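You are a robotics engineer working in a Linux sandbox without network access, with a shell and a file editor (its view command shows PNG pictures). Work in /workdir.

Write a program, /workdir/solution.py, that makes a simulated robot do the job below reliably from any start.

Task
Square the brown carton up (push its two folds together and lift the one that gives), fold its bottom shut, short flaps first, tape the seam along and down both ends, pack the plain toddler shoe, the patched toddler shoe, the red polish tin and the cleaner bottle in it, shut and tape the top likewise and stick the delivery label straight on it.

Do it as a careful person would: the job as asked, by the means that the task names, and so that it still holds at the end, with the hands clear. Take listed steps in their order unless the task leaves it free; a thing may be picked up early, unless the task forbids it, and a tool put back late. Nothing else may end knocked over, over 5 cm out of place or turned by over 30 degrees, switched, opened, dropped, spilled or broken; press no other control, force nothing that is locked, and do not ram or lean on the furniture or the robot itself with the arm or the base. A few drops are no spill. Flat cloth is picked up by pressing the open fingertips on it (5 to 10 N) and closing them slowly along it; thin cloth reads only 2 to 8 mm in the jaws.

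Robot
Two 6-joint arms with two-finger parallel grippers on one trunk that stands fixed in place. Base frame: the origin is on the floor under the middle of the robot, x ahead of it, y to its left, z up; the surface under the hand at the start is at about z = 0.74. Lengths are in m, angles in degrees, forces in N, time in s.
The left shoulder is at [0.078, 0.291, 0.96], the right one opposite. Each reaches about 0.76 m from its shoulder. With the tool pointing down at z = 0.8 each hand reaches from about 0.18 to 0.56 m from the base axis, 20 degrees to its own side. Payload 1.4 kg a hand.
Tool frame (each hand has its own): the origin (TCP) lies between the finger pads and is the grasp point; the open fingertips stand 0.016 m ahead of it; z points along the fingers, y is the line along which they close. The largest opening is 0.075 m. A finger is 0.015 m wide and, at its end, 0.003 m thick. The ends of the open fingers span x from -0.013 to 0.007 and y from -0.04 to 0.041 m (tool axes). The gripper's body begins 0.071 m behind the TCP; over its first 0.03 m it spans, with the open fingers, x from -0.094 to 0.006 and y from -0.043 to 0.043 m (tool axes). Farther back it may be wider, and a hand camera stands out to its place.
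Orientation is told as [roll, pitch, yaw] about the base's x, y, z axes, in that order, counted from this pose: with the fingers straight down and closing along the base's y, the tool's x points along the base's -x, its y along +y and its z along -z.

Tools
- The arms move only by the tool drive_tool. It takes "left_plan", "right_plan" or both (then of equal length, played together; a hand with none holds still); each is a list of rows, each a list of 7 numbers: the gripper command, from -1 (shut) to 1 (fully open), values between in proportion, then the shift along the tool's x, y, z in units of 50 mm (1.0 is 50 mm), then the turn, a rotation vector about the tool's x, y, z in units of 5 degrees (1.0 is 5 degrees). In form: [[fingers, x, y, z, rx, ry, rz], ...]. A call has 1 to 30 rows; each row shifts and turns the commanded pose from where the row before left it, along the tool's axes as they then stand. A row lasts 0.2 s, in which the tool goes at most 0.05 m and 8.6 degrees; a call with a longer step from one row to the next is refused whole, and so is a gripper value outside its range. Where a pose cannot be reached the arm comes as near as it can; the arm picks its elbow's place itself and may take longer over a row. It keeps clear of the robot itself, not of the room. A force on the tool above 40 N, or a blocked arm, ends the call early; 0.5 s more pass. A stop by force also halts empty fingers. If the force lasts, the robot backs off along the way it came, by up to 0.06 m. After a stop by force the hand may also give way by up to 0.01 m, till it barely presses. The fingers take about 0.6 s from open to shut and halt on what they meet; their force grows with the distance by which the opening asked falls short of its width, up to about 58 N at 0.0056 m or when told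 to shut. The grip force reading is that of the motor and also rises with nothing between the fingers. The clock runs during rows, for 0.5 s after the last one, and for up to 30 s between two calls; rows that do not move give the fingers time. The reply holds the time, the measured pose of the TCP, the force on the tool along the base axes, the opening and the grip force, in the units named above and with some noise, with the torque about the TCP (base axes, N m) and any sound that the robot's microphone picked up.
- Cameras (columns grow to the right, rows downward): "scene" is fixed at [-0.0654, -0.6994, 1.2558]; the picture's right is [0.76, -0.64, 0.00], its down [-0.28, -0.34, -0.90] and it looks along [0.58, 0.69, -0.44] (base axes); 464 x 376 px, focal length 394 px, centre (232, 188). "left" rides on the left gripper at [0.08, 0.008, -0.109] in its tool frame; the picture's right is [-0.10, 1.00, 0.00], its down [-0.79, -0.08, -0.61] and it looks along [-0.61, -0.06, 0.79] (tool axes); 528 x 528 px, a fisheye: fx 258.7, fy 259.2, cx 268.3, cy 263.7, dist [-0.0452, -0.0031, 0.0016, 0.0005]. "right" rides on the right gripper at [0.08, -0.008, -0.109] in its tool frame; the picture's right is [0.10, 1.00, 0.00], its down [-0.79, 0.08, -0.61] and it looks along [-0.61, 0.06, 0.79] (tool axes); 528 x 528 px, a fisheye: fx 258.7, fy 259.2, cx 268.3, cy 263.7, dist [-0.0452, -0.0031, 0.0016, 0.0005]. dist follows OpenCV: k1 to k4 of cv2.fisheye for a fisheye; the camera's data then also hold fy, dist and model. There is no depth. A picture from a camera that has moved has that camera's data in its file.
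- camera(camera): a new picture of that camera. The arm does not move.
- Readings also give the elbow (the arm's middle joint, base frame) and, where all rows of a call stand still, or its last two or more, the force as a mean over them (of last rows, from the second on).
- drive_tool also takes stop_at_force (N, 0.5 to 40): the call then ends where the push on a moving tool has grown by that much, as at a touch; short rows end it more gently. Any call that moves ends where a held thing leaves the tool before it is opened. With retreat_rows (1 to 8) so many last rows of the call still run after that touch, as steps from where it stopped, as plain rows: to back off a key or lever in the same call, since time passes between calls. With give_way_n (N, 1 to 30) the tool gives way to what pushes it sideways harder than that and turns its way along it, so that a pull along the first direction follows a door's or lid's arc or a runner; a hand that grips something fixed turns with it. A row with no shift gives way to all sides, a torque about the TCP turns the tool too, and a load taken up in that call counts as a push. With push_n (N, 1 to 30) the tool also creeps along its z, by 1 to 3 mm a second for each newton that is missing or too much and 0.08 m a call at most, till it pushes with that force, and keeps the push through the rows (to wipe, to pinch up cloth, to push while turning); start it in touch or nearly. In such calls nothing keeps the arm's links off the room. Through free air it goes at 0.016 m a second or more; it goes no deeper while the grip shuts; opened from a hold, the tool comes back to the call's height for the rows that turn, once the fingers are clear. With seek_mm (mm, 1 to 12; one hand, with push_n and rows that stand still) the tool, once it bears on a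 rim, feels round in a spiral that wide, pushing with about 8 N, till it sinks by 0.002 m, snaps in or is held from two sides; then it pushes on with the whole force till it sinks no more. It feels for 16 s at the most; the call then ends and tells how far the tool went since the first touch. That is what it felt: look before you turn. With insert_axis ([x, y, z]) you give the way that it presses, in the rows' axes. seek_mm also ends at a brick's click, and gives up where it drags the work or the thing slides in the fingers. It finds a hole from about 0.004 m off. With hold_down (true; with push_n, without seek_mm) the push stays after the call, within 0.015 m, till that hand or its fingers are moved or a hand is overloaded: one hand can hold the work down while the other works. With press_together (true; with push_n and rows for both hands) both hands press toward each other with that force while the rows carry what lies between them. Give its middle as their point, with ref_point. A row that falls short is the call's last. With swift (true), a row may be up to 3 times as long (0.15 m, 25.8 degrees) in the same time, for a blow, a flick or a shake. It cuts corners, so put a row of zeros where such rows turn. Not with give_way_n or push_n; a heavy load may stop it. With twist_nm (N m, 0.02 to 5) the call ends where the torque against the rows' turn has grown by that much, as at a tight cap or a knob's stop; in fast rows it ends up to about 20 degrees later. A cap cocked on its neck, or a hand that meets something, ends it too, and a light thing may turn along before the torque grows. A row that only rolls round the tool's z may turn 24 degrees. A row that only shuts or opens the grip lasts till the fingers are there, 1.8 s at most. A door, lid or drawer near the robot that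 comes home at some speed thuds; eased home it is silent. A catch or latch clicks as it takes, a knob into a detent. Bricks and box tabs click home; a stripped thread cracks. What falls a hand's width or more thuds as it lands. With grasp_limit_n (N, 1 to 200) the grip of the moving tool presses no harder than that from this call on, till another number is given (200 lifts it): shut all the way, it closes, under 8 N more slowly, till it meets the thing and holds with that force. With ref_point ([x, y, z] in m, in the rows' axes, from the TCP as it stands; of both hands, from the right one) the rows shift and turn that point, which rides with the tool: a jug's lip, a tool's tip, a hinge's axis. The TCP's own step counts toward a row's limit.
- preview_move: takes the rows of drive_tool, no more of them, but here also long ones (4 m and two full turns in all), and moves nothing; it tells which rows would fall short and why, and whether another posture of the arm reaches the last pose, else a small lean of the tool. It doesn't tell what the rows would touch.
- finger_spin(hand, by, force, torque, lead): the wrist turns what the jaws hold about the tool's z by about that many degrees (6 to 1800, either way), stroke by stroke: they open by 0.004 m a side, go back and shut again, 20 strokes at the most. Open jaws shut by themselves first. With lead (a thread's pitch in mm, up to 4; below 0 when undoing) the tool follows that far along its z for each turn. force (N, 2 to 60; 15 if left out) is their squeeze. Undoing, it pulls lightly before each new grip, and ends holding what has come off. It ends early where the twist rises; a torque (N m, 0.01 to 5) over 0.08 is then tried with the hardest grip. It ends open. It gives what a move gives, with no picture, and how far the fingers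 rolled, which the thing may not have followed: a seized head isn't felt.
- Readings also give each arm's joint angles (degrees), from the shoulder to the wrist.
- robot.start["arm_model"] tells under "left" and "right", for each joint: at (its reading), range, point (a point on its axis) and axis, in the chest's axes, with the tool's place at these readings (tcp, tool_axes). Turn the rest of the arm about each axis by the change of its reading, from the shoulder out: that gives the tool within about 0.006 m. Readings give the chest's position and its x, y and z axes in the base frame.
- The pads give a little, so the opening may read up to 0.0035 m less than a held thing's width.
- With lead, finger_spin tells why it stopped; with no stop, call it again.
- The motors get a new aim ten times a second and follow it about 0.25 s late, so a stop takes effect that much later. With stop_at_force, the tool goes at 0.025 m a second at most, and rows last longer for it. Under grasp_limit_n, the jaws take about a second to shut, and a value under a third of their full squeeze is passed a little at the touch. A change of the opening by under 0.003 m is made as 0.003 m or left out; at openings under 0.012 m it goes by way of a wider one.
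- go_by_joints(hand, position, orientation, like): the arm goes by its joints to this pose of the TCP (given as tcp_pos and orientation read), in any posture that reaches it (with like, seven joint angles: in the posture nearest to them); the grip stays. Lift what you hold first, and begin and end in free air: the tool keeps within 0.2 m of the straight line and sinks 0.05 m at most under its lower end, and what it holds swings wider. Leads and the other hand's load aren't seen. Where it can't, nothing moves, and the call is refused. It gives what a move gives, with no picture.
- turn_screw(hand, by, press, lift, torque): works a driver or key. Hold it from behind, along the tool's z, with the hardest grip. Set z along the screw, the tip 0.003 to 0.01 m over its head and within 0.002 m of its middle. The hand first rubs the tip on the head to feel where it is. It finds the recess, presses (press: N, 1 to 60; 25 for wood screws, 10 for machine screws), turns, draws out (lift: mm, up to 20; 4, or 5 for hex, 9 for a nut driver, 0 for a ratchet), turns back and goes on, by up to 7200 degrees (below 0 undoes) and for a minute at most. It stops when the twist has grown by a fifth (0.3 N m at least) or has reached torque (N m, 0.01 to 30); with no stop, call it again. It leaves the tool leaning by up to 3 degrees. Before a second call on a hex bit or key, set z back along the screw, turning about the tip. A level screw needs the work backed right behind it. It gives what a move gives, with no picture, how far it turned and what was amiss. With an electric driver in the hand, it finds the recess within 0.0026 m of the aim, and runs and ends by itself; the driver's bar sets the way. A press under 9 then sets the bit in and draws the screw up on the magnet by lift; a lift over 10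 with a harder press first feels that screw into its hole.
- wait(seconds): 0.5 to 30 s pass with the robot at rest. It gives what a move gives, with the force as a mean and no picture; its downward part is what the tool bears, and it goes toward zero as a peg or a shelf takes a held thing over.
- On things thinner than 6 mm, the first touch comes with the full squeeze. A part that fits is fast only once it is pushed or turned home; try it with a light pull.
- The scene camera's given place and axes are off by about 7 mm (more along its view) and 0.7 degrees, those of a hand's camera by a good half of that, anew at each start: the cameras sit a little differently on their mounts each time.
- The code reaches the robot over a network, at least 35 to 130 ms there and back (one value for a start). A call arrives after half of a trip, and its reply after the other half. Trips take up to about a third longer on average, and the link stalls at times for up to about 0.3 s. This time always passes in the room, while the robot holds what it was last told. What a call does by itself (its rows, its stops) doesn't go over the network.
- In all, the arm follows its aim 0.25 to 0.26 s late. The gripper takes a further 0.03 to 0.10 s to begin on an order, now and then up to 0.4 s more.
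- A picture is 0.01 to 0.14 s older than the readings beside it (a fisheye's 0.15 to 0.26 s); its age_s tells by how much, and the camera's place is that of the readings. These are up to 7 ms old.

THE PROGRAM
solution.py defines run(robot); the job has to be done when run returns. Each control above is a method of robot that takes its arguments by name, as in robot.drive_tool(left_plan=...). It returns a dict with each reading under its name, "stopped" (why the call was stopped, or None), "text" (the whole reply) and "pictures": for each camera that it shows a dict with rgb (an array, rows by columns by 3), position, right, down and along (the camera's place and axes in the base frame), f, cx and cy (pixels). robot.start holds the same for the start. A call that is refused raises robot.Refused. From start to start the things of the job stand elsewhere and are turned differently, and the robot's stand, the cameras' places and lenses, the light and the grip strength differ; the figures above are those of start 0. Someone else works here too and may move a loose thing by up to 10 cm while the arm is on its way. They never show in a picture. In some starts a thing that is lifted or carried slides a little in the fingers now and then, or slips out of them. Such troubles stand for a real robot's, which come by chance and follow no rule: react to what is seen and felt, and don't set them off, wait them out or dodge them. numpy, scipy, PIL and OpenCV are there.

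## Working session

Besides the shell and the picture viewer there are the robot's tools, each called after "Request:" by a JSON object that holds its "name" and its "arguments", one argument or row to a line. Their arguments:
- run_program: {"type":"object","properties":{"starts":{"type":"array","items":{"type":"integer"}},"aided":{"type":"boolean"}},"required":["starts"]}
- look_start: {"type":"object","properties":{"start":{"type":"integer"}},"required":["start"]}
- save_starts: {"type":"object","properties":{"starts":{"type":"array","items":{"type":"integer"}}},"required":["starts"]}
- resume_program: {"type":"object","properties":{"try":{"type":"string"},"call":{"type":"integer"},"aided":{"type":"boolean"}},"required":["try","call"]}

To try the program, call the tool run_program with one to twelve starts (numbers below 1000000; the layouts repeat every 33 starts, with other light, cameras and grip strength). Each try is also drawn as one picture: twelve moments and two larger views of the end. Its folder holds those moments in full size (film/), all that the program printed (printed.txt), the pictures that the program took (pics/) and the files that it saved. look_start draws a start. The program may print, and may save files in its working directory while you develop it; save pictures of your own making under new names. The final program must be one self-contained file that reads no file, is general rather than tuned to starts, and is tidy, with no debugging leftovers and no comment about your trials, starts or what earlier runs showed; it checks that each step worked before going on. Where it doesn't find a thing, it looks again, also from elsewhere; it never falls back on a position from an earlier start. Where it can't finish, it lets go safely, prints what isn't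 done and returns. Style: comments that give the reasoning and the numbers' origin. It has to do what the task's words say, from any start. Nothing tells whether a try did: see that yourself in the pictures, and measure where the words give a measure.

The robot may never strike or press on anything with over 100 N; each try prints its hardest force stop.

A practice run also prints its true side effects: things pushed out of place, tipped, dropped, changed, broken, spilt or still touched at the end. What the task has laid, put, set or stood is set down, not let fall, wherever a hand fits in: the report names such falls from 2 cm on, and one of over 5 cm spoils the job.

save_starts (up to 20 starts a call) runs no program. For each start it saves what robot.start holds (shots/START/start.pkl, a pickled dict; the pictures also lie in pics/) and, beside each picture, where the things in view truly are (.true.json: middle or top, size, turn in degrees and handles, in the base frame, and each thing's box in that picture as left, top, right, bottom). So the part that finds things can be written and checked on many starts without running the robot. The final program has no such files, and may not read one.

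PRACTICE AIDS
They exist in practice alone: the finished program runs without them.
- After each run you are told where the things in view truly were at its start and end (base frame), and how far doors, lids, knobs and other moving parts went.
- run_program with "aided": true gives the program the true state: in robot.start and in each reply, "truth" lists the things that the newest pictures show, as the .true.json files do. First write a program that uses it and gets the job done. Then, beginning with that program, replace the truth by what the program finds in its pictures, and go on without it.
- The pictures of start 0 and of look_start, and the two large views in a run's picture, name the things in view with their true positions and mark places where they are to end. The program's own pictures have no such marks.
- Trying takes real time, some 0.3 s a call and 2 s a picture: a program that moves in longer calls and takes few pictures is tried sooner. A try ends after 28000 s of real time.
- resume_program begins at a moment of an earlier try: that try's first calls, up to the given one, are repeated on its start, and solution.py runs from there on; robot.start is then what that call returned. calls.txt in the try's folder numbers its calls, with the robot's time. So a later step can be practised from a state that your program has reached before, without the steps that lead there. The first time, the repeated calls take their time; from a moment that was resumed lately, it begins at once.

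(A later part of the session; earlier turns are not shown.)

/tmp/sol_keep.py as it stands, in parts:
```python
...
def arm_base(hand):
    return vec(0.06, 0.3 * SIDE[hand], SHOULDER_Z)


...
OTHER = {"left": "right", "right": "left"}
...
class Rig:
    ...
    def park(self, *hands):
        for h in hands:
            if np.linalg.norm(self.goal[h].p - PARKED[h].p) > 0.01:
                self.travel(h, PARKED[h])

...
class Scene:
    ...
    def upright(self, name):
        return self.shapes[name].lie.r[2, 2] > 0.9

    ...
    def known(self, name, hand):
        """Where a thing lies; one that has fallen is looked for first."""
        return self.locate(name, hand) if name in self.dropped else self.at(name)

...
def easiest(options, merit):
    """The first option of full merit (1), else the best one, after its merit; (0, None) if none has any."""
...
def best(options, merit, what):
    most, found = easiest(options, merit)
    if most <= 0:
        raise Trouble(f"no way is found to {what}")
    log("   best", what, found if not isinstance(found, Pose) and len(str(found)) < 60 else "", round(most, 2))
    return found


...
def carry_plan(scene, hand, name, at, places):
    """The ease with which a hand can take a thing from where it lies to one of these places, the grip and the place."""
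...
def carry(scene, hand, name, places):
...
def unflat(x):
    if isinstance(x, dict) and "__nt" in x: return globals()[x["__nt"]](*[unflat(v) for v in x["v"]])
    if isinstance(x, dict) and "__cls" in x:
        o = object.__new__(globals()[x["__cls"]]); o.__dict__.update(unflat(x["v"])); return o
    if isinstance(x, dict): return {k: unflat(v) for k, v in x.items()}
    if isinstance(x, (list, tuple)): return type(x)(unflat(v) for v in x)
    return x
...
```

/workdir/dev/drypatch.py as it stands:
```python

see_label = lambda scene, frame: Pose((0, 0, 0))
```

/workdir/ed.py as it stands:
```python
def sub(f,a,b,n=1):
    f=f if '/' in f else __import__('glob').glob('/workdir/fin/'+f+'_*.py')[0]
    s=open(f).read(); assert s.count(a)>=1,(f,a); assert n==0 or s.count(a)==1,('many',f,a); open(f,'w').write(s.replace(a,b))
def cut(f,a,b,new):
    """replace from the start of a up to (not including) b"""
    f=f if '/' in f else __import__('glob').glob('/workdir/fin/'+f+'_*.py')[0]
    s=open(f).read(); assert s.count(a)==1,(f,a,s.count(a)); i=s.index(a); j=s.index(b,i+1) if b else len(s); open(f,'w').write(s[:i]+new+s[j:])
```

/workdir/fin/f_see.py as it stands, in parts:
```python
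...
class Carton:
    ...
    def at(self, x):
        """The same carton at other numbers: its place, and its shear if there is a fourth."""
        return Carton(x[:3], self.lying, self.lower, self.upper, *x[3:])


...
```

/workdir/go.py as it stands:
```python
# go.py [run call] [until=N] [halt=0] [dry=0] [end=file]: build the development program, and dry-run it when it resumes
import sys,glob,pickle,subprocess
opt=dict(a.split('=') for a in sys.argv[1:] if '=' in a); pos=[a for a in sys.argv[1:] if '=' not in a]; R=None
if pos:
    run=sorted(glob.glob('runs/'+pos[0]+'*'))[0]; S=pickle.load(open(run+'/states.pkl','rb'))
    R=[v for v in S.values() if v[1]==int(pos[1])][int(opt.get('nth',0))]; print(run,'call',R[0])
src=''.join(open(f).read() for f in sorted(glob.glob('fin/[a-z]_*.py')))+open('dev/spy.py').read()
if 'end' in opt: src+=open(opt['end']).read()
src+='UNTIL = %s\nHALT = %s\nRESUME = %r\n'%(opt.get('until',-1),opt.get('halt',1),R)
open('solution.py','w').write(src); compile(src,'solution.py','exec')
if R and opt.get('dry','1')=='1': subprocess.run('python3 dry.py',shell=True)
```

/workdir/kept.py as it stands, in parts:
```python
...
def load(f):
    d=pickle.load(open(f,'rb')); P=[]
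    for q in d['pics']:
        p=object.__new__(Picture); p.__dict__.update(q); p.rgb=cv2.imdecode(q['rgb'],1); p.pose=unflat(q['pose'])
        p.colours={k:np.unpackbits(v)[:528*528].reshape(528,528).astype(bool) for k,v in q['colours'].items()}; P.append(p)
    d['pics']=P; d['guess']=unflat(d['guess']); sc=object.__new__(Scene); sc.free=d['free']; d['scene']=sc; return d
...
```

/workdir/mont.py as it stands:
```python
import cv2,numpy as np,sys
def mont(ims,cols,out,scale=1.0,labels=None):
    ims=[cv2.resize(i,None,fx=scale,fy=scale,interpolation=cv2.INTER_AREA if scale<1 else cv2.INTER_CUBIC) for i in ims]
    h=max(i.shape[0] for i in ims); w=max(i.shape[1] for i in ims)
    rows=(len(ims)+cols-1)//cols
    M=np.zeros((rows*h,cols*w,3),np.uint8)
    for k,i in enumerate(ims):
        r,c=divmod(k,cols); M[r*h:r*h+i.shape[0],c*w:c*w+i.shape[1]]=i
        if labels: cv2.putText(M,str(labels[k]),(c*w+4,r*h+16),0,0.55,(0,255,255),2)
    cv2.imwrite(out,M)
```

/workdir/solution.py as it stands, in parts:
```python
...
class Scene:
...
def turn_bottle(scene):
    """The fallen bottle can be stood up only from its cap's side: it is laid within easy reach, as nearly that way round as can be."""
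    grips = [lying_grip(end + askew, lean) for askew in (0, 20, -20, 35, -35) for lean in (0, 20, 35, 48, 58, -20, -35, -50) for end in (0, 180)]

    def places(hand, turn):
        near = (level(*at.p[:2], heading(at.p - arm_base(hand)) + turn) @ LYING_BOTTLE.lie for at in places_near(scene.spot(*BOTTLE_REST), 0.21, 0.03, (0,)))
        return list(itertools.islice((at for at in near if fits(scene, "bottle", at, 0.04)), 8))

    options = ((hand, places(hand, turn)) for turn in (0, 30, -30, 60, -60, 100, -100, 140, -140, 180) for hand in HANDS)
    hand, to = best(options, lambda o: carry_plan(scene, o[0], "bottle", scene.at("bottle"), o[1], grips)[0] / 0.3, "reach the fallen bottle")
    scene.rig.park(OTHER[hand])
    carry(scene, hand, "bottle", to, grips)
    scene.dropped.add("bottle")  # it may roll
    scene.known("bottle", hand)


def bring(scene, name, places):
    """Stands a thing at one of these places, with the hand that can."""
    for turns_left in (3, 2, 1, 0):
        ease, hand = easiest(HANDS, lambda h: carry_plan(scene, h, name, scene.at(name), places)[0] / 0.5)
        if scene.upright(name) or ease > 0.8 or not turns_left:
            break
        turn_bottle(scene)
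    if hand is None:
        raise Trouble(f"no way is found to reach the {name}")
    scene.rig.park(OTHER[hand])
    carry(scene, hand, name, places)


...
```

```bash
cd /workdir && cat dry.py | head -80; grep -n "" runs/126_start112/printed.txt | tail -60 | cut -c1-220
```

```text
# dry run of solution.py against an ideal robot, with the perception taken out: dry.py [state files or run dirs]
import pickle,sys,os,glob,time,numpy as np
src=open('/workdir/solution.py').read(); start0=pickle.load(open('/workdir/shots/0/start.pkl','rb'))
for m in ("the fingertips have slipped off a fold","the fold has not risen with the fingers","the strip of tape is not whole","the carton does not stand firm against the roller","the long flaps have not gone down"): src=src.replace('raise Trouble("%s")'%m,'pass')
src=src.replace('if not rips():','if 0:').replace('if up < lid - 0.006:','if beyond > 0:')
def one(R,tag,full=True):
    os.makedirs('/tmp/dry/'+tag,exist_ok=True); os.chdir('/tmp/dry/'+tag); t0=time.time()
    ns={}; exec(compile(src,'/workdir/solution.py','exec'),ns); g=type('G',(),{})(); g.__dict__=ns
    if R: ns['RESUME']=R
    ns['DRY']=ns['HALT']=True; ns['print']=lambda *a,**k: (print(*a,**k) if k else None); ns.pop('dev_end',None)
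    old=g.unflat(pickle.loads(g.zlib.decompress(ns['RESUME'][2])))
    class Fake:
        class Refused(Exception): pass
        def __init__(s): s.r=dict(start0,text='',stopped=None,truth=None); s.P=dict(old.rig.aim); s.show(); s.start=s.r
        def show(s):
            for h in g.HANDS: s.r[h+'_tcp_pos']=s.P[h].p; s.r[h+'_orientation']=g.to_rpy(s.P[h].r)
            return s.r
        def camera(s,**k): return s.r
        def wait(s,**k): return s.r
        def go_by_joints(s,**k): return s.r
        def drive_tool(s,**k):
            s.r=dict(s.r)
            for h in g.HANDS:
                for row in k.get(h+'_plan',[]):
                    row=np.array(row); assert np.linalg.norm(row[1:4])<=1 and np.linalg.norm(row[4:])<=8.6/5,row
                    s.P[h]=s.P[h]@g.Pose(row[1:4]*0.05,g.Rotation.from_rotvec(np.radians(row[4:]*5)).as_matrix()); s.r[h+'_opening']=(row[0]+1)*0.0375
            return s.show()
    g.Scene.look=lambda s,h: None; g.Scene.search=lambda s,n,p: s.put(n,s.places[n],s.shapes[n]) or s.dropped.discard(n) or True; g.Scene.fit_carton=lambda s,p,c,*a,**k: (c,1.0)
    ns['seen_in_carton']=lambda *a: True; ns['check_gun']=lambda s: g.GUN_WORK; ns['check_grip']=ns['check_flap']=lambda *a: None; ns['feel_table']=lambda *a: 0.0
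    exec(open('/workdir/dev/drypatch.py').read(),ns)
    cmd=g.Rig._command; over={}
    def command(s,h,goal):
        q=s.arms[h].readings(goal)
        if q is not None:
            o=max(np.max(g.JOINT_LO-q),np.max(q-g.JOINT_HI))
            if o>0: k=list(ns['STATES'].values())[-1][1]; over[k,h[0]]=max(over.get((k,h[0]),0),round(o,1))
        return cmd(s,h,goal)
    g.Rig._command=command
    play=g.Rig._play; near={}
    def _play(s,aims,o):
        r=play(s,aims,o); gap=g.gap_between(*[s.balls(h) for h in g.HANDS])
        if gap<0.012: k=list(ns['STATES'].values())[-1][1]; near[k]=min(near.get(k,99),round(1000*gap))
        return r
    g.Rig._play=_play
    try: g.run(Fake())
    except Exception: import traceback; traceback.print_exc(limit=-3)
    L=open('log.txt').read().split('\n'); step='';low=[]
    for l in L:
        if l.startswith('=='): step=l.split()[1]
        if l.startswith('   best') and float(l.split()[-1])<0.5: low.append(step+':'+l[8:])
        if l.startswith('TROUBLE'): low.append(step+':'+l)
    print(tag,'dry to step',step,'%.0fs'%(time.time()-t0),'over',' '.join('%d%s:%g'%(*k,v) for k,v in over.items()),'near',near,'|'.join(low),flush=True)
if __name__=='__main__':
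    if len(sys.argv)==1: one(None,'resume')
    for f in sys.argv[1:]:
        f=os.path.join('/workdir',f); S=pickle.load(open(f if f.endswith('.pkl') else f+'/states.pkl','rb'))
        one([v for v in S.values() if v[1]==1][0],os.path.basename(f).replace('.pkl',''))
1:Trying to put the goods aside: a move was stopped: stopped in row 25 (left hand): the held thing left the tool; the commanded pose is now the measured one
2:Trying to pack the plain shoe: a move was stopped: stopped in row 5 (left hand): the held thing left the tool; the commanded pose is now the measured one
3:Trying to pack the plain shoe: a move was stopped: stopped in row 7 (right hand): the held thing left the tool; the commanded pose is now the measured one
4:Trying to pack the bottle: no way is found to carry the bottle
5:Trying to pack the bottle: no way is found to reach the bottle
6:Trying to pack the bottle: no way is found to reach the bottle
7:Trying to pack the bottle: no way is found to reach the bottle
8:Trying to pack the bottle: no way is found to reach the bottle
9:Trying to pack the bottle: no way is found to reach the bottle
10:Not done: pack the bottle; bring the carton between the hands; fold the short top flaps; set it straight again; have the tape gun ready again; fold the long top flaps; tape the top; put the tape gun down; stick the la
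```

```bash
cd /workdir && cat t_bot.py; cat fin/g_scene.py; cat fin/k_job.py
```

```text
exec(open('kept.py').read())
import time
log=lambda *a:None
rng=np.random.default_rng(int(sys.argv[1])); R=collections.Counter()
def fake_carry(scene,hand,name,places,grips=None):
    e,g,to=carry_plan(scene,hand,name,scene.at(name),places,grips)
    if e<=0: raise Trouble('carry')
    if grips:
        hp=to@g.pose; y=hp.r[:,1]; ax=to.r[:,2]; a=unit(cross(y,UP)); a=a if a@ax>0 else -a
        mid=to.at((0,0,.029)); scene.put(name,(*mid[:2],heading(-a)),LYING_BOTTLE); trail.append('%s%.1f>%.0f'%(hand[0],e,wrap(heading(-a)-heading(mid-arm_base(hand)))))
    else: scene.put(name,(*to.p[:2],0)); trail.append('%s%.1f!'%(hand[0],e))
carry=fake_carry; Rig.park=lambda *a:None; Scene.known=lambda s,n,h:(s.dropped.discard(n),s.at(n))[1]
for f in sorted(glob.glob('runs/11[479]_start*/states.pkl'))[int(sys.argv[1])::2]:
    S=[v for v in pickle.load(open(f,'rb')).values() if v[1]==17]
    if not S: continue
    for k in range(4):
        sc=unflat(pickle.loads(zlib.decompress(S[0][2]))); name='bottle'; a=sc.places[name][:2]; b=sc.spot(*RELAY).p[:2]
        for _ in range(100):
            p=a+(b-a)*rng.choice([0,0,rng.uniform(),rng.uniform(),1])+rng.normal(size=2)*0.04; sc.put(name,(*p,rng.uniform(-180,180)),LYING_BOTTLE)
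            if fits(sc,name,sc.at(name),0.0): break
        grips=lowering(name)[0]; ease=lambda at:max(grip_ease(sc,'right',name,at,g) for g in grips[:7])
        relays=list(itertools.islice((at for at in places_near(sc.spot(*RELAY),0.06,0.02,(0,)) if fits(sc,name,at,0.02) and ease(at)>0.8),60))
        trail=[]; t0=time.time(); pl=sc.places[name].copy(); room=sc.rig.room(bulk_balls(BOTTLE,sc.at(name)),'table',name)
        try: bring(sc,name,relays); ok=len(trail)
        except Trouble as e: ok='fail'
        R[ok]+=1
        if ok=='fail' or ok>2: print(f[5:17],pl.round(2),'dist %.2f rel %.0f room %.3f'%(np.linalg.norm(pl[:2]-arm_base('left')[:2]),wrap(pl[2]-heading(vec(*pl[:2],0)-arm_base('left'))),room),trail,ok,'%.0fs'%(time.time()-t0),flush=True)
print(R)


# Views for the first look round: the place looked at (x, y), from how far, how steeply down, swung by how much off
# the line from the shoulder, and rolled by how much. They cover the table, and differ enough in every joint to
# tell the arms' errors apart.
SURVEY = {"left": [(0.35, 0.25, 0.34, 85, 25, -40), (0.5, 0.15, 0.28, 85, 50, -40), (0.6, 0.05, 0.34, 40, 50, 0),
                   (0.45, -0.1, 0.4, 40, 50, -40), (0.4, 0.1, 0.4, 40, -25, -40), (0.35, 0.1, 0.28, 85, -50, 0),
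                   (0.55, -0.1, 0.34, 60, -50, 40), (0.55, 0.2, 0.34, 60, -50, 40), (0.56, 0.3, 0.3, 60, 25, 0)],
          "right": [(0.6, -0.05, 0.34, 40, 50, 0), (0.4, -0.55, 0.34, 40, 50, 0), (0.6, -0.55, 0.4, 40, 25, -40),
                    (0.5, -0.5, 0.28, 85, 50, -40), (0.35, -0.5, 0.4, 60, 25, 40), (0.45, -0.15, 0.28, 72, -25, 0),
                    (0.6, -0.35, 0.4, 40, -50, 40), (0.45, -0.4, 0.4, 40, -25, -40)]}
CELL = 0.005  # of the table's map


def view_pose(hand, target, distance, down, swing, roll=0.0):
    """The hand's pose whose camera has the target 14 degrees above its picture's middle, clear of the fingers."""
    out = rot_z(swing) @ unit((target - arm_base(hand)) * vec(1, 1, 0))
    ray = out * cs(down)[0] - UP * cs(down)[1]
    c, s = cs(down - 14 + 37.6)  # the camera looks 37.6 degrees off the fingers' line
    r = rot(ray, roll) @ tool_axes(out * c - UP * s, -out * s - UP * c)
    return Pose(target - distance * ray - r @ vec(0.08, 0.008 * SIDE[hand], -0.109), r)


def wall_at(y):
    return Pose((0.5, y + 0.5, 1)), vec(2, 0.5, 1)


class Scene:
    """What the hands' cameras have found out about the table and the things on it."""

    def __init__(self, rig):
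        self.rig, self.places, self.tint = rig, {}, {}
        self.shapes, self.dropped = dict(THINGS), set()  # how each thing lies, and which have fallen unseen
        self.carton = None  # once it is squared
        self.outcomes = []  # while it is being turned over: how it may lie if it is dropped
        self.free = np.ones(table_grid(CELL).shape[:2], bool)  # table without clutter
        self.edge, self.back = 0.0, MAP_X[1]  # the table's near edge, and the foot of the instruction card
        self.ends = MAP_Y  # the table's right and left end
        self.held = {h: None for h in HANDS}  # a thing's name and the grip on it
        self.home = self.rest = None  # where the gun was found, and where it lies meanwhile
        self.room = None  # that the work on the carton takes, as balls
        self.jammed = False  # whether a long flap has barred the short ones
        self.hold = None  # where the carton was when the left hand took hold of its flaps

    def spot(self, x, y, turn, from_edge, from_end=0.0):
        """A work place. With no turn given it points at the left shoulder."""
        x, y = max(x, self.edge + from_edge), max(y, self.ends[0] + from_end)
        return level(x, y, heading(arm_base("left") - vec(x, y, 0)) if turn is None else turn)

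    def on_table(self, points):
        cells = np.round((points[..., :2] - (MAP_X[0], MAP_Y[0])) / CELL).astype(int)
        inside = np.clip(cells, 0, np.array(self.free.shape) - 1)
        return self.free[inside[..., 0], inside[..., 1]] & np.all(cells == inside, axis=-1)

    def survey(self):
        rig, shots, arms = self.rig, [], []
        rig.blocks["unseen things"] = (Pose((0.5, 0, TABLE_Z)), vec(1, 1, 0.095))
        rig.blocks["wall"] = wall_at(0.41)  # it can be no nearer than the robot's stand lets it
        rig.blocks["unseen back"] = (Pose((0.9, 0, TABLE_Z)), vec(0.22, 1, 0.4))

        def shoot(hand):
            picture = rig.picture(hand)
            shots.append((hand, rig.joints(hand), picture))
            arms.append(np.vstack([rig.balls(h) for h in HANDS]))

        for h in HANDS:
            shoot(h)
        rig.park(*HANDS)
        for h in HANDS:
            for x, y, *how in SURVEY[h]:
                with contextlib.suppress(Trouble):  # one view less does no harm
                    rig.travel(h, view_pose(h, vec(x, y, TABLE_Z), *how))
                    shoot(h)
            rig.park(h)
        self.tint = {h: table_tint([picture for hand, _, picture in shots if hand == h]) for h in HANDS}
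        rig.arms = calibrate(shots, {h: rig.arms[h].mount for h in HANDS}, self.tint)
        pictures = [picture for _, _, picture in shots]
        for (h, _, picture), balls in zip(shots, arms):
            sort_colours(picture, self.tint[h], balls)
        self.map_table(pictures)
        del rig.blocks["unseen things"], rig.blocks["unseen back"]

    def map_table(self, pictures):
        """The table is where any picture shows its paint; what else stands on it is clutter to keep clear of."""
        grid, blocks = table_grid(CELL), self.rig.blocks
        x, y = grid[..., 0], grid[..., 1]
        bare = np.any([picture.sample(picture.colours["paint"].astype(np.uint8), grid)
                       * (np.linalg.norm(grid - picture.pose.p, axis=-1) < 0.75) for picture in pictures], axis=0)
        bare = ndimage.binary_opening(ndimage.binary_closing(bare, np.ones((4, 4))), np.ones((3, 3)))
        columns = np.flatnonzero(bare.sum(axis=0) > 15)
        self.edge, self.ends = np.median(x[bare[:, columns].argmax(axis=0), 0]), y[0, columns[[0, -1]]]
        self.free = (x >= self.edge) & (x <= x[bare.sum(axis=1) > 30].max()) & (y >= self.ends[0]) & (y <= self.ends[1])
        clutter = self.free & ~bare
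        blocks["wall"] = wall_at(max(self.ends[1] + 0.045, 0.41))  # it stands 6 cm from the table's left end

        def find(*names):
            for name in names:
                for block, half in bulk_blocks(THINGS[name], self.locate(name, "left" if names[0] == "label" else "right", pictures)):
                    # A thing also hides the table beside it, the more the higher it is.
                    clutter[np.all(abs(block.local(grid)[..., :2]) < half[:2] + 0.012 + 2 * half[2], axis=-1)] = False

        # The instruction card is the one wide thing behind the carton. It leans back by 30 degrees.
        find("gun", "carton")
        wide = ndimage.binary_opening(clutter & (abs(y + 0.17) < 0.3) & (x > self.edge + 0.3), np.ones((4, 30)))
        if wide.any():
            self.back = x[wide].min()
            low, high = np.percentile(y[wide & (x < self.back + 0.08)], (0, 100))
            foot = Pose((self.back, (low + high) / 2, TABLE_Z), rot(vec(0, 1, 0), 29))
            blocks["instructions"] = (foot @ Pose((0.1, 0, 0.1)), vec(0.1, (high - low) / 2, 0.23))
            self.free &= (x < self.back) | (y < low) | (y > high)
            log("   card", self.back.round(3), round(low, 2), round(high, 2))
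        find("label", *GOODS)
        # The patch is a tan cap on the toe.
        shoes, toe = [self.places[name] for name in GOODS[:2]], cuboid((0.054, 0.06, 0.066), (-0.006, 0, 0.006), (0.018,))
        shoes.sort(key=lambda at: sum(p.sample(np.float32(p.colours["brown"]), level(*at).at(toe)[None]).sum() for p in pictures))
        for name, place in zip(GOODS, shoes):
            self.put(name, place)
        pieces, count = ndimage.label(ndimage.binary_opening(clutter & self.free, np.ones((7, 7))))
        for n in range(1, count + 1):
            middle, size, turn = cv2.minAreaRect(grid[pieces == n][:, :2].astype(np.float32))
            blocks[f"clutter {n}"] = (level(*middle, turn), vec(size[0] / 2 + 0.005, size[1] / 2 + 0.005, 0.11))
            log("   clutter", np.round(middle, 2), np.round(size, 2))
        self.free &= ~ndimage.binary_dilation(pieces > 0, iterations=2)
        log("   edge", self.edge.round(3), "ends", self.ends)

    def look(self, hand):
        picture = self.rig.picture(hand)
        sort_colours(picture, self.tint[hand], np.vstack([self.rig.balls(h) for h in HANDS]))
        return picture

    def views(self, hand, target, distance, down):
        """Pictures of a place, one after the other, each from a new side."""
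        rig, used = self.rig, []
        options = itertools.product((1, 1.2, 1.45, 1.7, 2.1), (0, -12, 12, -24, -34), (0, 25, -25, 50, -50))
        for farther, steeper, swing in sorted(options, key=lambda o: 60 * o[0] + abs(o[1]) + 0.4 * abs(o[2])):
            pose = view_pose(hand, target, distance * farther, down + steeper, swing)
            if margin(hand, pose) < 5 or any(np.linalg.norm(pose.p - p) < 0.1 for p in used):
                continue
            balls = rig.balls(hand, pose)
            if min(rig.room(balls), gap_between(balls, rig.balls(OTHER[hand]))) > 0.03:
                used.append(pose.p)
                try:
                    rig.travel(hand, pose)
                except Trouble:
                    continue
                yield self.look(hand)

    def put(self, name, place, shape=None):
        self.places[name], self.shapes[name] = vec(place[0], place[1], wrap(place[2])), shape or THINGS[name]
        for i, block in enumerate(bulk_blocks(THINGS[name], self.at(name))):
            self.rig.blocks[f"{name} {i}"] = block

    def at(self, name):
        return level(*self.places[name]) @ self.shapes[name].lie

    def upright(self, name):
        return self.shapes[name].lie.r[2, 2] > 0.9

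    def remove(self, name):
        """The thing has left the table, or is about to."""
        self.rig.blocks = {key: block for key, block in self.rig.blocks.items() if not key.startswith(name)}

    def search(self, name, pictures):
        """Looks for a thing in the pictures: first where it was, then all over. Notes its place if it is found."""
        others = [block for key, block in self.rig.blocks.items() if key.startswith(tuple(THINGS)) and not key.startswith(name)]

        def possible(at):  # the goods and the label lie on the carton's left; far right there is red clutter
            return (self.on_table(at) and (name in ("gun", "carton") or at[1] > (-0.5 if name in self.dropped else -0.3))
                    and all(np.any(abs(block.local(at)[:2]) > half[:2]) for block, half in others))

        def fitted(shape, guess, **how):
            steps = vec(shape.spot[2] / 5, shape.spot[2] / 5, 10 * (len(shape.turns) > 1))
            place, agrees = fit(pictures, lambda x: placed_looks(shape.looks, level(*x) @ shape.lie), guess, steps, self.on_table,
                                hiding=shape.hiding, **how)
            return agrees * (not shape.hiding or possible((level(*place) @ shape.lie).at(ROLL))), place, shape

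        def anywhere(shape):
            colour, patch, size = shape.spot[0], shape.lie.at(shape.spot[1]), shape.spot[2]
            seen = [at[:2] for at in spots(pictures, colour, patch[2], size) if possible(at)]
            tries = [fitted(shape, (*(at - (rot_z(turn) @ patch)[:2]), turn), leeway=0.05, halvings=3) for at in seen[:8] for turn in shape.turns]
            return fitted(shape, max(tries, key=lambda t: t[0])[1]) if tries else (0, None, shape)

        shape = THINGS[name] if self.upright(name) else self.shapes[name]
        if name in self.dropped:
            agrees, place, shape = max(map(anywhere, FALLEN.get(name, [shape])), key=lambda t: t[0])
        else:
            agrees, place, _ = fitted(shape, self.places[name]) if name in self.places else (0, None, shape)
            if agrees < shape.sure or np.linalg.norm((place - self.places[name])[:2]) > 0.015:
                agrees, place, _ = max(anywhere(shape), (agrees, place, shape), key=lambda t: t[0])
        if len(pictures) < 6: keep(name, pictures, self.places.get(name), place)  # dev
        log("   search", name, compare(name, place), "q%.2f" % agrees, "" if shape.lie.r[2, 2] > 0.9 else shape.lie.r[2].round(1))
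        if agrees >= shape.sure:
            self.put(name, place, shape)
            self.dropped.discard(name)
        return agrees >= shape.sure

    def locate(self, name, hand, pictures=()):
        """Finds a thing in the pictures, or else in new ones: of where it was, then of the whole table."""
        def more():
            if name in self.places:
                distance = 0.15 + 1.2 * THINGS[name].spot[2] + 0.12 * (name in self.dropped)
                yield from itertools.islice(self.views(hand, self.at(name).at(THINGS[name].spot[1]) * (1, 1, 0) + TABLE_Z * UP, distance, 68), 2)
            for h in (hand, OTHER[hand]):
                self.rig.park(OTHER[h])
                for x, y in ((0.4, 0.0), (0.6, 0.05), (0.55, 0.3 * SIDE[h]), (0.35, 0.3 * SIDE[h]), (0.45, 0.55 * SIDE[h])):
                    yield from itertools.islice(self.views(h, vec(x, y - 0.1 * (h == "right"), TABLE_Z), 0.32, 60), 1)

        if not (pictures and self.search(name, pictures)):
            pictures = []
            for picture in more():
                pictures.append(picture)
                if len(pictures) > (name in self.dropped) and self.search(name, pictures):  # it takes two to tell how it lies
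                    break
            else:
                raise Trouble(f"the {name} is not to be seen")
            if len(pictures) > 2:
                self.rig.park(OTHER[hand])
        return self.at(name)

    def known(self, name, hand):
        """Where a thing lies; one that has fallen is looked for first."""
        return self.locate(name, hand) if name in self.dropped else self.at(name)

    def set_carton(self, carton):
        self.remove("carton")
        self.carton, self.rig.blocks["carton"] = carton, carton.block()

    def carton_pictures(self, *hands):
        """Two pictures of the carton, low enough to show where it meets the table."""
        pictures = []
        for h in hands:
            pictures += itertools.islice(self.views(h, self.carton.block()[0].p - 0.03 * UP, 0.36, 45), 2 // len(hands))
        return pictures

    def fit_carton(self, pictures, carton, shear_step=0.0):
        x = (*carton.place, carton.shear)
        for steps in ((0.02, 0.02, 6, 0), (0.006, 0.006, 2, shear_step)):
            x, agrees = fit(pictures, lambda x: carton.at(x).looks(), x, steps, self.on_table, leeway=0.04, most=4, halvings=4)
        return carton.at(x), agrees

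    def locate_carton(self, *hands, shear_step=0.0):
        """Fits the carton where it should be; failing that, from guesses all round and with new pictures."""
        pictures = self.carton_pictures(*hands)
        carton, agrees = max((self.fit_carton(pictures, c, shear_step) for c in (self.carton, *self.outcomes)), key=lambda f: f[1])
        for _ in range(2):
            if agrees < 0.8:
                guesses = itertools.product((-0.07, 0, 0.07), (-0.07, 0, 0.07), (-25, 0, 25))
                carton, agrees = max((self.fit_carton(pictures, carton.at(carton.place + by), shear_step) for by in guesses), key=lambda f: f[1])
                self.set_carton(carton)
                pictures = self.carton_pictures(*hands)
                carton, agrees = self.fit_carton(pictures, carton, shear_step)
        self.set_carton(carton)
        keep("carton", pictures, carton, vec(*carton.place, carton.shear))  # dev
        log("   carton", compare("box", carton), "shear %.0f q%.2f" % (carton.shear, agrees))
        if agrees < 0.8:
            raise Trouble("the carton does not look as it should")
        self.outcomes = []
        return carton


def put_gun_back(scene):
    def away():  # at its handle or at its roll; 5 cm and 30 degrees are allowed
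        ends = cuboid((0, 0.125), (0,), (0,))
        return np.linalg.norm(scene.at("gun").at(ends) - scene.home.at(ends), axis=1).max() > 0.029

    if scene.home is None:
        return
    right_gun(scene)
    if away():
        scene.rig.park("left")
        carry(scene, "right", "gun", list(places_near(scene.home, 0.01, 0.01, (0, -5, 5))))
        scene.locate("gun", "right")
        if away():
            raise Trouble("the gun does not lie where it was found")


# Each step: what it does, the function and its further arguments, and how many steps to go back if it fails.
STEPS = (("look round", (Scene.survey,), 0),
         ("put the tape gun aside", (put_gun_aside,), 0),
         ("put the goods aside", (put_goods_aside,), 0),
         ("slide the flat carton into reach", (slide_flat,), 0),
         ("square the carton up", (square_up,), 1),
         ("stand it bottom up", (stand_up, FIRST_STAND), 0),
         ("fold the short bottom flaps", (fold_short, FIRST_STAND), 0),
         ("bring it between the hands", (shift, SEALING), 0),
         ("have the tape gun ready", (put_gun_aside,), 0),
         ("fold the long bottom flaps", (fold_long,), 0),
         ("tape the bottom", (tape,), 2),
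         ("put the tape gun aside again", (put_gun_aside,), 0),
         ("tip the carton over", (tip_over,), 0),
         ("stand it upright", (stand_up, PACKING), 0),
         *((f"pack the {name}", (pack, name), 0) for name in GOODS),
         ("bring the carton between the hands", (shift, SEALING), 0),
         ("fold the short top flaps", (fold_short, SEALING), 0),
         ("set it straight again", (shift, SEALING), 0),
         ("have the tape gun ready again", (put_gun_aside,), 0),
         ("fold the long top flaps", (fold_long,), 0),
         ("tape the top", (tape,), 2),
         ("put the tape gun down", (put_gun_down,), 0),
         ("stick the label on", (stick_label,), 0),
         ("see that the label lies straight", (check_label,), 0),
         ("put the tape gun back", (put_gun_back,), 0),
         ("take the hands away", (lambda scene: scene.rig.park(*HANDS),), 0))


def let_go(scene):
    """After a setback: draws the hands back, puts down what they still hold, and parks them; one that holds flaps down stays."""
    rig = scene.rig

    def loosen(h):
        if scene.held[h]:
            name, grip = scene.held[h]
            rig.fingers(rows=5, force=grip.force, **{h: 0})
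            if grip.widths[0] < rig.opening(h) < grip.widths[1]:
                return
            under = rig.pose(h) @ grip.pose.inverse()
            scene.put(name, (*under.p[:2], heading(under.r[:, 0])))  # it has fallen about there
            scene.dropped.add(name)
        release(scene, h, max(rig.opening(h) + 0.012, 0.02))

    def draw_back(h):
        if np.linalg.norm(rig.pose(h).p - PARKED[h].p) > 0.03:
            rig.move(speed=0.05, **{h: clear_of(rig.pose(h), 0.03)})

    def unload(h):
        if scene.held[h]:
            name, grip = scene.held[h]
            set_down(scene, h, best(places_near(level(*scene.places[name]), 0.12, 0.02, (0, -20, 20)),
                                    lambda at: fits(scene, name, at, 0.01) and grip_ease(scene, h, name, at, grip), f"put the {name} down"))

    for action, hand in itertools.product((loosen, draw_back, unload, rig.park), ("right",) if holds_flaps(scene) else HANDS):
        with contextlib.suppress(Exception):  # each of these is worth doing even if the one before has failed
            action(hand)
    if scene.carton:
            scene.locate_carton("right")


def run(robot):
    robot = spied(robot)  # dev
    scene, done, setbacks = Scene(Rig(robot)), 0, collections.Counter()
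    done = resumed(scene)  # dev
    while done < len(STEPS):
        what, (step, *arguments), back = STEPS[done]
        if checkpoint(scene, done): return  # dev
        try:
            step(scene, *arguments)
            done += 1
        except Exception as trouble:  # whatever it is, a refused call too: the hands have to let go safely
            print(f"Trying to {what}: {trouble}")
            if halted(scene, trouble): return  # dev
            setbacks[done] += 1
            if setbacks[done] > 5:
                scene.hold = None
                # The last two steps tidy up, and are still tried.
                following = max(done + 1, len(STEPS) - 2)
                print("Not done:", "; ".join(what for what, _, _ in STEPS[done:following]))
                done = following
            else:
                done -= back
            let_go(scene)
```

```bash
cd /workdir && cat > /tmp/s112.py <<'E'
exec(open('/workdir/kept.py').read())
S=pickle.load(open('/workdir/runs/126_start112/states.pkl','rb'))
for v in S.values():
    if v[1] in (16,17):
        sc=unflat(pickle.loads(zlib.decompress(v[2])))
        print(v[0],v[1],sc.places['bottle'].round(3),sc.upright('bottle'),sc.dropped, np.linalg.norm(sc.places['bottle'][:2]-arm_base('left')[:2]).round(3))
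E
python3 /tmp/s112.py; grep -n -i "bottle" runs/126_start112/log.txt | cut -c1-200 | head -50
```

```text
524 16 [  0.63    0.183 -79.688] False set() 0.582
569 17 [  0.63    0.183 -79.688] False set() 0.582
586 17 [  0.57    0.258 154.688] False set() 0.512
599 17 [  0.57    0.258 154.688] False set() 0.512
612 17 [  0.57    0.258 154.688] False set() 0.512
625 17 [  0.57    0.258 154.688] False set() 0.512
638 17 [  0.57    0.258 154.688] False set() 0.512
50:   search bottle 0.496 0.038 0 q0.99 
118:   search bottle 0.496 0.039 0 q0.80 
119:   best carry the bottle  1
124:   search bottle 0.496 0.039 0 q0.84 
144:   search bottle 0.630 0.183 280 q0.56 [1. 0. 0.]
642:== 17 pack the bottle  call 569 t1019 cpu49
643:   best reach the bottle left 0.48
647:   search bottle 0.570 0.258 155 q0.47 [1. 0. 0.]
648:TROUBLE  no way is found to carry the bottle | best < choose < take < carry < pack
661:== 17 pack the bottle  call 586 t1040 cpu50
662:TROUBLE  no way is found to reach the bottle | best < pack
675:== 17 pack the bottle  call 599 t1053 cpu51
676:TROUBLE  no way is found to reach the bottle | best < pack
689:== 17 pack the bottle  call 612 t1066 cpu51
690:TROUBLE  no way is found to reach the bottle | best < pack
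703:== 17 pack the bottle  call 625 t1079 cpu52
704:TROUBLE  no way is found to reach the bottle | best < pack
717:== 17 pack the bottle  call 638 t1092 cpu53
718:TROUBLE  no way is found to reach the bottle | best < pack
```

```bash
cd /workdir && cat /tmp/dry/resume/log.txt | cut -c1-200 | head -40; cat dev/drypatch.py; grep -n "LYING_BOTTLE\|FALLEN\|BOTTLE_REST" fin/*.py; sed -n 636,662p runs/126_start112/log.txt | cut -c1-200
```

```text
== 17 pack the bottle  call 569 t0 cpu0
TROUBLE  no way is found to reach the fallen bottle | best < turn_bottle < bring < pack

see_label = lambda scene, frame: Pose((0, 0, 0))
fin/f_see.py:170:LYING_BOTTLE = fallen(BOTTLE, 0, 90, 0.019)  # its cap points along -x
fin/f_see.py:171:FALLEN = {"gun": [fallen(ANY_GUN, *lie) for lie in ((0, 0, 0.029), (180, 4, 0.021), (90, 7, 0.018), (-90, 21, 0.032))],
fin/f_see.py:172:          "bottle": [BOTTLE, LYING_BOTTLE]}
fin/g_scene.py:185:            agrees, place, shape = max(map(anywhere, FALLEN.get(name, [shape])), key=lambda t: t[0])
fin/h_goods.py:61:    return round_grip("bottle", 0, 0)._replace(pose=LYING_BOTTLE.lie.inverse() @ pose)
fin/h_goods.py:202:        near = (level(*at.p[:2], heading(at.p - arm_base(hand)) + turn) @ LYING_BOTTLE.lie for at in places_near(scene.spot(*BOTTLE_REST), 0.21, 0.03, (0,)))
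fin/i_carton.py:11:BOTTLE_REST = (0.4, 0.08, 0, 0.08)
#565 R[381,-360,768] F[-2,0,2] o57 e[-2,-1,1] !stops so far: 1, the hardest at 40 N
#566 R[383,-360,768] F[-2,0,1] o68 e[-1,0,1] !stops so far: 1, the hardest at 40 N
#567 R[379,-349,989] F[0,0,-1] o68 e[0,1,0] !stops so far: 1, the hardest at 40 N
   packed 
#569 cam right 
   seen tin q0.48
== 17 pack the bottle  call 569 t1019 cpu49
   best reach the bottle left 0.48
#570 R[367,-356,1177] F[0,1,-3] o68 e[2,-2,0] !stops so far: 1, the hardest at 40 N
#571 L[545,233,902] F[-3,0,0] o75 e[-1,-2,2] !stops so far: 1, the hardest at 40 N
#573 cam left 
   search bottle 0.570 0.258 155 q0.47 [1. 0. 0.]
TROUBLE  no way is found to carry the bottle | best < choose < take < carry < pack
#574 cam scene 
#575 cam left 
#576 cam right 
#577 L[544,233,902] F[0,1,0] o75 e[-1,-2,1] !stops so far: 1, the hardest at 40 N
#578 R[367,-355,1177] F[1,1,3] o75 e[1,-2,1] !stops so far: 1, the hardest at 40 N
#579 L[541,233,933] F[-6,1,-2] o75 e[-1,0,1] !stops so far: 1, the hardest at 40 N
#580 L[371,302,1177] F[3,0,3] o75 e[1,2,-1] !stops so far: 1, the hardest at 40 N
#581 R[249,-348,993] F[2,0,2] o75 e[0,-2,1] !stops so far: 1, the hardest at 40 N
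#583 cam right 
#584 R[250,-230,992] F[-2,-1,-2] o75 e[1,1,0] !stops so far: 1, the hardest at 40 N
#586 cam right 
   carton 0.377 -0.293 97 shear -2 q0.97
== 17 pack the bottle  call 586 t1040 cpu50
TROUBLE  no way is found to reach the bottle | best < pack
```

```bash
cd /workdir && cat > /tmp/e.py <<'E'
exec(open('/workdir/ed.py').read())
sub('h','''    """The fallen bottle can be stood up only from its cap's side: it is laid within easy reach, as nearly that way round as can be."""
''','''    """The fallen bottle can be stood up only from its cap's side: it is laid within easy reach, as nearly that way
    round as can be. Returns whether a hand could do that."""
''')
sub('h','''    hand, to = best(options, lambda o: carry_plan(scene, o[0], "bottle", scene.at("bottle"), o[1], grips)[0] / 0.3, "reach the fallen bottle")
    scene.rig.park(OTHER[hand])
    carry(scene, hand, "bottle", to, grips)
    scene.dropped.add("bottle")  # it may roll
    scene.known("bottle", hand)
''','''    ease, option = easiest(options, lambda o: carry_plan(scene, o[0], "bottle", scene.at("bottle"), o[1], grips)[0] / 0.3)
    if ease > 0:
        hand, to = option
        scene.rig.park(OTHER[hand])
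        carry(scene, hand, "bottle", to, grips)
        scene.dropped.add("bottle")  # it may roll
        scene.known("bottle", hand)
    return ease > 0
''')
sub('h','''        if scene.upright(name) or ease > 0.8 or not turns_left:
            break
        turn_bottle(scene)
''','''        if scene.upright(name) or ease > 0.8 or not turns_left or not turn_bottle(scene):
            break
''')
E
python3 /tmp/e.py && python3 go.py 126_start112 17 halt=0 2>&1 | tail -5; cat /tmp/dry/resume/log.txt | cut -c1-200 | head -12; python3 go.py 126_start112 17 halt=0 nth=1 until=19 2>&1 | tail -5; cat /tmp/dry/resume/log.txt | cut -c1-200 | head -12
```

```text
resume dry to step 28 5s over 23r:10 near {} 17:carry the bottle  0.24
runs/126_start112 call 569
== 17 pack the bottle  call 569 t0 cpu0
#570 R[365,-353,1176] F[-1,-1,0] o68 e[0,0,0]
#571 L[546,235,900] F[-1,1,-1] o75 e[0,0,0]
   best carry the bottle  0.24
#572 L[546,235,900] F[-1,1,-1] o75 e[0,0,0]
#573 L[616,248,829] F[-1,1,-1] o75 e[0,0,0]
#574 L[616,248,829] F[-1,1,-1] o75 e[0,0,0]
#575 L[620,236,770] F[-1,1,-1] o75 e[0,0,0]
#576 L[620,236,770] F[-1,1,-1] o0 e[0,0,0]
#577 L[620,237,815] F[-1,1,-1] o0 e[0,0,0]
#578 L[578,50,1044] F[-1,1,-1] o0 e[0,0,0]
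#579 L[410,-55,866] F[-1,1,-1] o0 e[0,0,0]
resume dry to step 19 2s over 17l:0.5 near {} 17:carry the bottle  0.16
runs/126_start112 call 586
== 17 pack the bottle  call 586 t0 cpu0
#587 R[365,-353,1176] F[-1,-1,0] o75 e[0,0,0]
#588 L[543,235,900] F[-1,1,-1] o75 e[0,0,0]
   best carry the bottle  0.16
#589 L[543,235,900] F[-1,1,-1] o75 e[0,0,0]
#590 L[567,267,826] F[-1,1,-1] o75 e[0,0,0]
#591 L[567,267,826] F[-1,1,-1] o75 e[0,0,0]
#592 L[572,257,767] F[-1,1,-1] o75 e[0,0,0]
#593 L[572,257,767] F[-1,1,-1] o0 e[0,0,0]
#594 L[572,257,812] F[-1,1,-1] o0 e[0,0,0]
#595 L[408,97,856] F[-1,1,-1] o0 e[0,0,0]
#596 L[334,82,809] F[-1,1,-1] o0 e[0,0,0]
```

```bash
cd /workdir && python3 go.py 126_start112 17 halt=0 until=19 dry=0
```

```text
runs/126_start112 call 569
```

Request:
{"name": "resume_program", "arguments": {
  "try": "126_start112",
  "call": 569
}}

```text
start 112: the program ran to its end; ended at 1236 s after 153 calls; force stops 1, the hardest at 40 N; side effects: none; picture: runs/127_start112/film.png
truly, at the start (base frame, m): brown carton middle [0.405, -0.21, 0.742], turned -74.0 degrees; plain toddler shoe middle [0.334, 0.185, 0.761], turned 31.0 degrees; brown carton inside top [0.357, -0.224, 0.828], turned -74.0 degrees; patched toddler shoe middle [0.286, 0.026, 0.761], turned 81.0 degrees; red polish tin middle [0.417, -0.013, 0.752], turned -92.0 degrees; cleaner bottle middle [0.495, 0.037, 0.784], turned -173.0 degrees; delivery label middle [0.499, 0.145, 0.815], turned -74.0 degrees; brown carton left bottom flap middle [0.304, -0.202, 0.749], turned to 0.0 degrees (shut 90.0, open 0.0); brown carton front bottom flap middle [0.31, -0.237, 0.742], turned to 0.0 degrees (shut 90.0, open 0.0); brown carton left wall middle [0.396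, -0.176, 0.749], turned to 2.0 degrees (shut 90.0, open 0.0); brown carton back bottom flap middle [0.355, -0.4, 0.752], turned to 0.0 degrees (shut 90.0, open 0.0); brown carton back wall middle [0.451, -0.374, 0.752], turned to 178.0 degrees (shut 90.0, open 0.0); brown carton right bottom flap middle [0.369, -0.433, 0.745], turned to -0.0 degrees (shut 90.0, open 0.0); brown carton left top flap middle [0.487, -0.151, 0.749], turned to 0.0 degrees (shut 90.0, open 0.0); brown carton front top flap middle [0.5, -0.184, 0.742], turned to 0.0 degrees (shut 90.0, open 0.0); brown carton right wall middle [0.46, -0.408, 0.745], turned to 2.0 degrees (shut 90.0, open 0.0)
truly, at the end (base frame, m): brown carton middle [0.46, -0.286, 0.797], turned -83.0 degrees; plain toddler shoe middle [0.423, -0.257, 0.768], turned 5.0 degrees; red polish tin middle [0.386, -0.366, 0.76], turned 65.0 degrees; cleaner bottle middle [0.586, 0.235, 0.759], turned -151.0 degrees; delivery label middle [0.499, 0.145, 0.815], turned -74.0 degrees; brown carton right top flap middle [0.387, -0.414, 0.892], turned to -0.0 degrees (shut 90.0, open 0.0); brown carton back top flap middle [0.287, -0.299, 0.896], turned to 1.1 degrees (shut 90.0, open 0.0); brown carton front top flap middle [0.461, -0.286, 0.896], turned to -1.0 degrees (shut 90.0, open 0.0); brown carton left top flap middle [0.359, -0.172, 0.892], turned to 0.0 degrees (shut 90.0, open 0.0); brown carton right wall middle [0.387, -0.414, 0.797], turned to 92.1 degrees (shut 90.0, open 0.0); brown carton back wall middle [0.287, -0.299, 0.797], turned to 87.9 degrees (shut 90.0, open 0.0); brown carton left wall middle [0.359, -0.172, 0.797], turned to 92.1 degrees (shut 90.0, open 0.0); brown carton right bottom flap middle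 [0.384, -0.371, 0.746], turned to 90.0 degrees (shut 90.0, open 0.0); brown carton front bottom flap middle [0.417, -0.291, 0.742], turned to 90.1 degrees (shut 90.0, open 0.0)
truly, parts that move: brown carton left bottom flap turns from 90 (shut) to 0 (open) degrees: 0 at the start, 0 to 153.4 on the way, 90 at the end; brown carton front bottom flap turns from 90 (shut) to 0 (open) degrees: 0 at the start, -1.9 to 90.3 on the way, 90.1 at the end; brown carton left wall turns from 90 (shut) to 0 (open) degrees: 2 at the start, 2 to 135 on the way, 92.1 at the end; brown carton back bottom flap turns from 90 (shut) to 0 (open) degrees: 0 at the start, -10.3 to 90.4 on the way, 90.3 at the end; brown carton back wall turns from 90 (shut) to 0 (open) degrees: 178 at the start, 45 to 178 on the way, 87.9 at the end; brown carton right bottom flap turns from 90 (shut) to 0 (open) degrees: -0 at the start, -0 to 149.1 on the way, 90 at the end; brown carton left top flap turns from 90 (shut) to 0 (open) degrees: 0 at the start, 0 to 0 on the way, 0 at the end; brown carton front top flap turns from 90 (shut) to 0 (open) degrees: 0 at the start, -10.3 to 3.8 on the way, -1 at the end
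Trying to pack the bottle: no way is found to carry the bottle
Trying to pack the bottle: the bottle is not in the left hand as it should be
Trying to pack the bottle: no way is found to carry the bottle
Trying to pack the bottle: the bottle is not in the left hand as it should be
Trying to pack the bottle: the bottle is not in the left hand as it should be
Trying to pack the bottle: the bottle is not in the left hand as it should be
Not done: pack the bottle; bring the carton between the hands; fold the short top flaps; set it straight again; have the tape gun ready again; fold the long top flaps; tape the top; put the tape gun down; stick the label on; see that the label lies straight
```

```bash
cd /workdir; cut -c1-170 runs/127_start112/log.txt | sed 's/!stops so far.*//' | head -120
```

```text
== 17 pack the bottle  call 569 t1020 cpu1
#570 R[367,-356,1177] F[-3,2,-4] o68 e[1,-2,1] 
#571 L[544,233,901] F[-10,2,-2] o75 e[-1,-2,1] 
#573 cam left 
   search bottle 0.570 0.258 155 q0.47 [1. 0. 0.]
TROUBLE  no way is found to carry the bottle | best < choose < take < carry < bring < pack
#574 cam scene 
#575 cam left 
#576 cam right 
#577 L[545,232,901] F[-7,1,-1] o75 e[-1,-3,1] 
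#578 R[366,-356,1177] F[2,1,2] o75 e[1,-2,0] 
#579 L[541,233,933] F[-8,1,-2] o75 e[-1,0,2] 
#580 L[371,301,1177] F[1,0,3] o75 e[1,1,-1] 
#581 R[249,-348,993] F[2,0,2] o75 e[0,-2,1] 
#583 cam right 
#584 R[250,-229,992] F[-1,-1,-2] o75 e[0,1,1] 
#586 cam right 
   carton 0.378 -0.293 96 shear -2 q0.97
== 17 pack the bottle  call 586 t1040 cpu2
#587 R[368,-357,1177] F[-1,0,-4] o75 e[2,-3,1] 
#588 L[541,236,903] F[-10,2,-2] o75 e[-2,1,3] 
#590 cam left 
   search bottle 0.570 0.257 155 q0.46 [1. 0. 0.]
   best carry the bottle  0.15
#591 L[542,236,902] F[-6,1,-1] o75 e[-1,1,2] 
#592 L[566,266,826] F[-5,-1,0] o75 e[-1,0,0] 
#593 L[568,266,827] F[-1,-1,0] o75 e[-1,1,1] 
#595 cam left 
   search bottle 0.569 0.262 154 q0.68 [1. 0. 0.]
#596 L[571,260,768] F[-2,1,2] o75 e[-1,0,1] 
#597 L[571,260,768] F[3,1,0] o60 e[-1,0,1] 
TROUBLE  the bottle is not in the left hand as it should be | check_grip < take < carry < turn_bottle < bring < pack
#598 cam scene 
#599 cam left 
#600 cam right 
#601 L[571,259,767] F[-1,1,1] o72 e[-1,-1,0] 
#602 R[367,-357,1177] F[0,0,0] o75 e[2,-4,0] 
#603 L[568,264,794] F[2,0,-3] o72 e[-2,0,-3] 
#604 L[371,299,1178] F[-1,1,-3] o72 e[1,-1,0] 
#605 R[249,-349,993] F[1,2,1] o75 e[0,-2,0] 
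#607 cam right 
#608 R[249,-230,992] F[-1,0,-2] o75 e[0,1,0] 
#610 cam right 
   carton 0.378 -0.293 96 shear -2 q0.96
== 17 pack the bottle  call 610 t1076 cpu5
#611 R[368,-354,1177] F[-2,0,-5] o75 e[3,0,0] 
#612 L[542,238,903] F[-8,1,-1] o72 e[0,0,2] 
#614 cam left 
   search bottle 0.571 0.257 154 q0.46 [1. 0. 0.]
TROUBLE  no way is found to carry the bottle | best < choose < take < carry < turn_bottle < bring < pack
#615 cam scene 
#616 cam left 
#617 cam right 
#618 L[542,238,904] F[1,0,1] o75 e[0,1,3] 
#619 R[369,-354,1177] F[0,0,-3] o75 e[3,0,1] 
#620 L[539,239,934] F[-8,0,-2] o75 e[0,0,1] 
#621 L[370,300,1177] F[2,0,1] o75 e[0,0,-1] 
#622 R[249,-348,992] F[0,2,-1] o75 e[0,-1,0] 
#624 cam right 
#625 R[251,-229,991] F[0,-1,-1] o75 e[1,1,0] 
#627 cam right 
   carton 0.376 -0.293 96 shear -2 q0.96
== 17 pack the bottle  call 627 t1096 cpu6
#628 R[367,-355,1176] F[-1,0,-3] o75 e[1,-2,0] 
#629 L[544,233,903] F[-9,1,-3] o75 e[1,-1,3] 
#631 cam left 
   search bottle 0.571 0.257 153 q0.47 [1. 0. 0.]
   best carry the bottle  0.27
#632 L[544,233,903] F[-7,1,-1] o75 e[1,-1,2] 
#633 L[568,266,825] F[5,0,0] o75 e[-1,1,-2] 
#634 L[569,266,826] F[6,1,-2] o75 e[0,1,-2] 
#636 cam left 
   search bottle 0.571 0.261 153 q0.69 [1. 0. 0.]
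#637 L[572,258,769] F[-4,0,2] o75 e[-1,0,0] 
#638 L[573,258,768] F[0,1,2] o59 e[0,-1,0] 
TROUBLE  the bottle is not in the left hand as it should be | check_grip < take < carry < turn_bottle < bring < pack
#639 cam scene 
#640 cam left 
#641 cam right 
#642 L[573,258,768] F[0,1,0] o71 e[0,-1,0] 
#643 R[366,-355,1176] F[1,1,1] o75 e[1,-2,0] 
#644 L[572,263,797] F[2,0,-2] o71 e[1,1,-2] 
#645 L[372,299,1179] F[2,0,3] o71 e[1,-1,1] 
#646 R[248,-348,991] F[2,-1,2] o75 e[0,-2,-1] 
#648 cam right 
#649 R[250,-230,992] F[-2,-1,-2] o75 e[2,0,0] 
#651 cam right 
   carton 0.376 -0.293 96 shear -2 q0.95
== 17 pack the bottle  call 651 t1131 cpu7
#652 R[368,-354,1176] F[-1,1,-4] o75 e[3,0,0] 
#653 L[543,238,900] F[-9,2,-1] o71 e[0,2,0] 
#655 cam left 
   search bottle 0.572 0.257 151 q0.46 [1. 0. 0.]
   best carry the bottle  0.5
#656 L[543,239,900] F[1,0,0] o75 e[0,2,0] 
#657 L[569,266,828] F[1,0,1] o75 e[-1,1,2] 
#658 L[570,266,826] F[-7,0,0] o75 e[0,1,2] 
#660 cam left 
   search bottle 0.572 0.261 151 q0.69 [1. 0. 0.]
#661 L[575,259,767] F[-1,0,1] o75 e[1,0,2] 
#662 L[575,258,766] F[4,0,1] o59 e[1,-1,1] 
TROUBLE  the bottle is not in the left hand as it should be | check_grip < take < carry < turn_bottle < bring < pack
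#663 cam scene 
#664 cam left 
#665 cam right 
#666 L[574,259,766] F[3,0,0] o71 e[0,0,1] 
#667 R[368,-354,1176] F[2,0,1] o75 e[3,0,0] 
#668 L[572,262,793] F[7,1,-2] o71 e[-1,0,-1] 
#669 L[370,297,1179] F[0,-1,-3] o71 e[0,-3,0] 
#670 R[249,-347,993] F[1,1,2] o75 e[1,-1,1] 
#672 cam right 
#673 R[248,-229,991] F[-2,-1,-1] o75 e[0,1,-1] 
#675 cam right 
   carton 0.376 -0.293 97 shear -2 q0.95
== 17 pack the bottle  call 675 t1167 cpu10
#676 R[366,-351,1176] F[-2,0,-4] o75 e[0,2,0] 
#677 L[545,234,903] F[-9,2,-2] o71 e[1,0,3] 
#679 cam left 
   search bottle 0.574 0.257 151 q0.46 [1. 0. 0.]
   best carry the bottle  0.49
```

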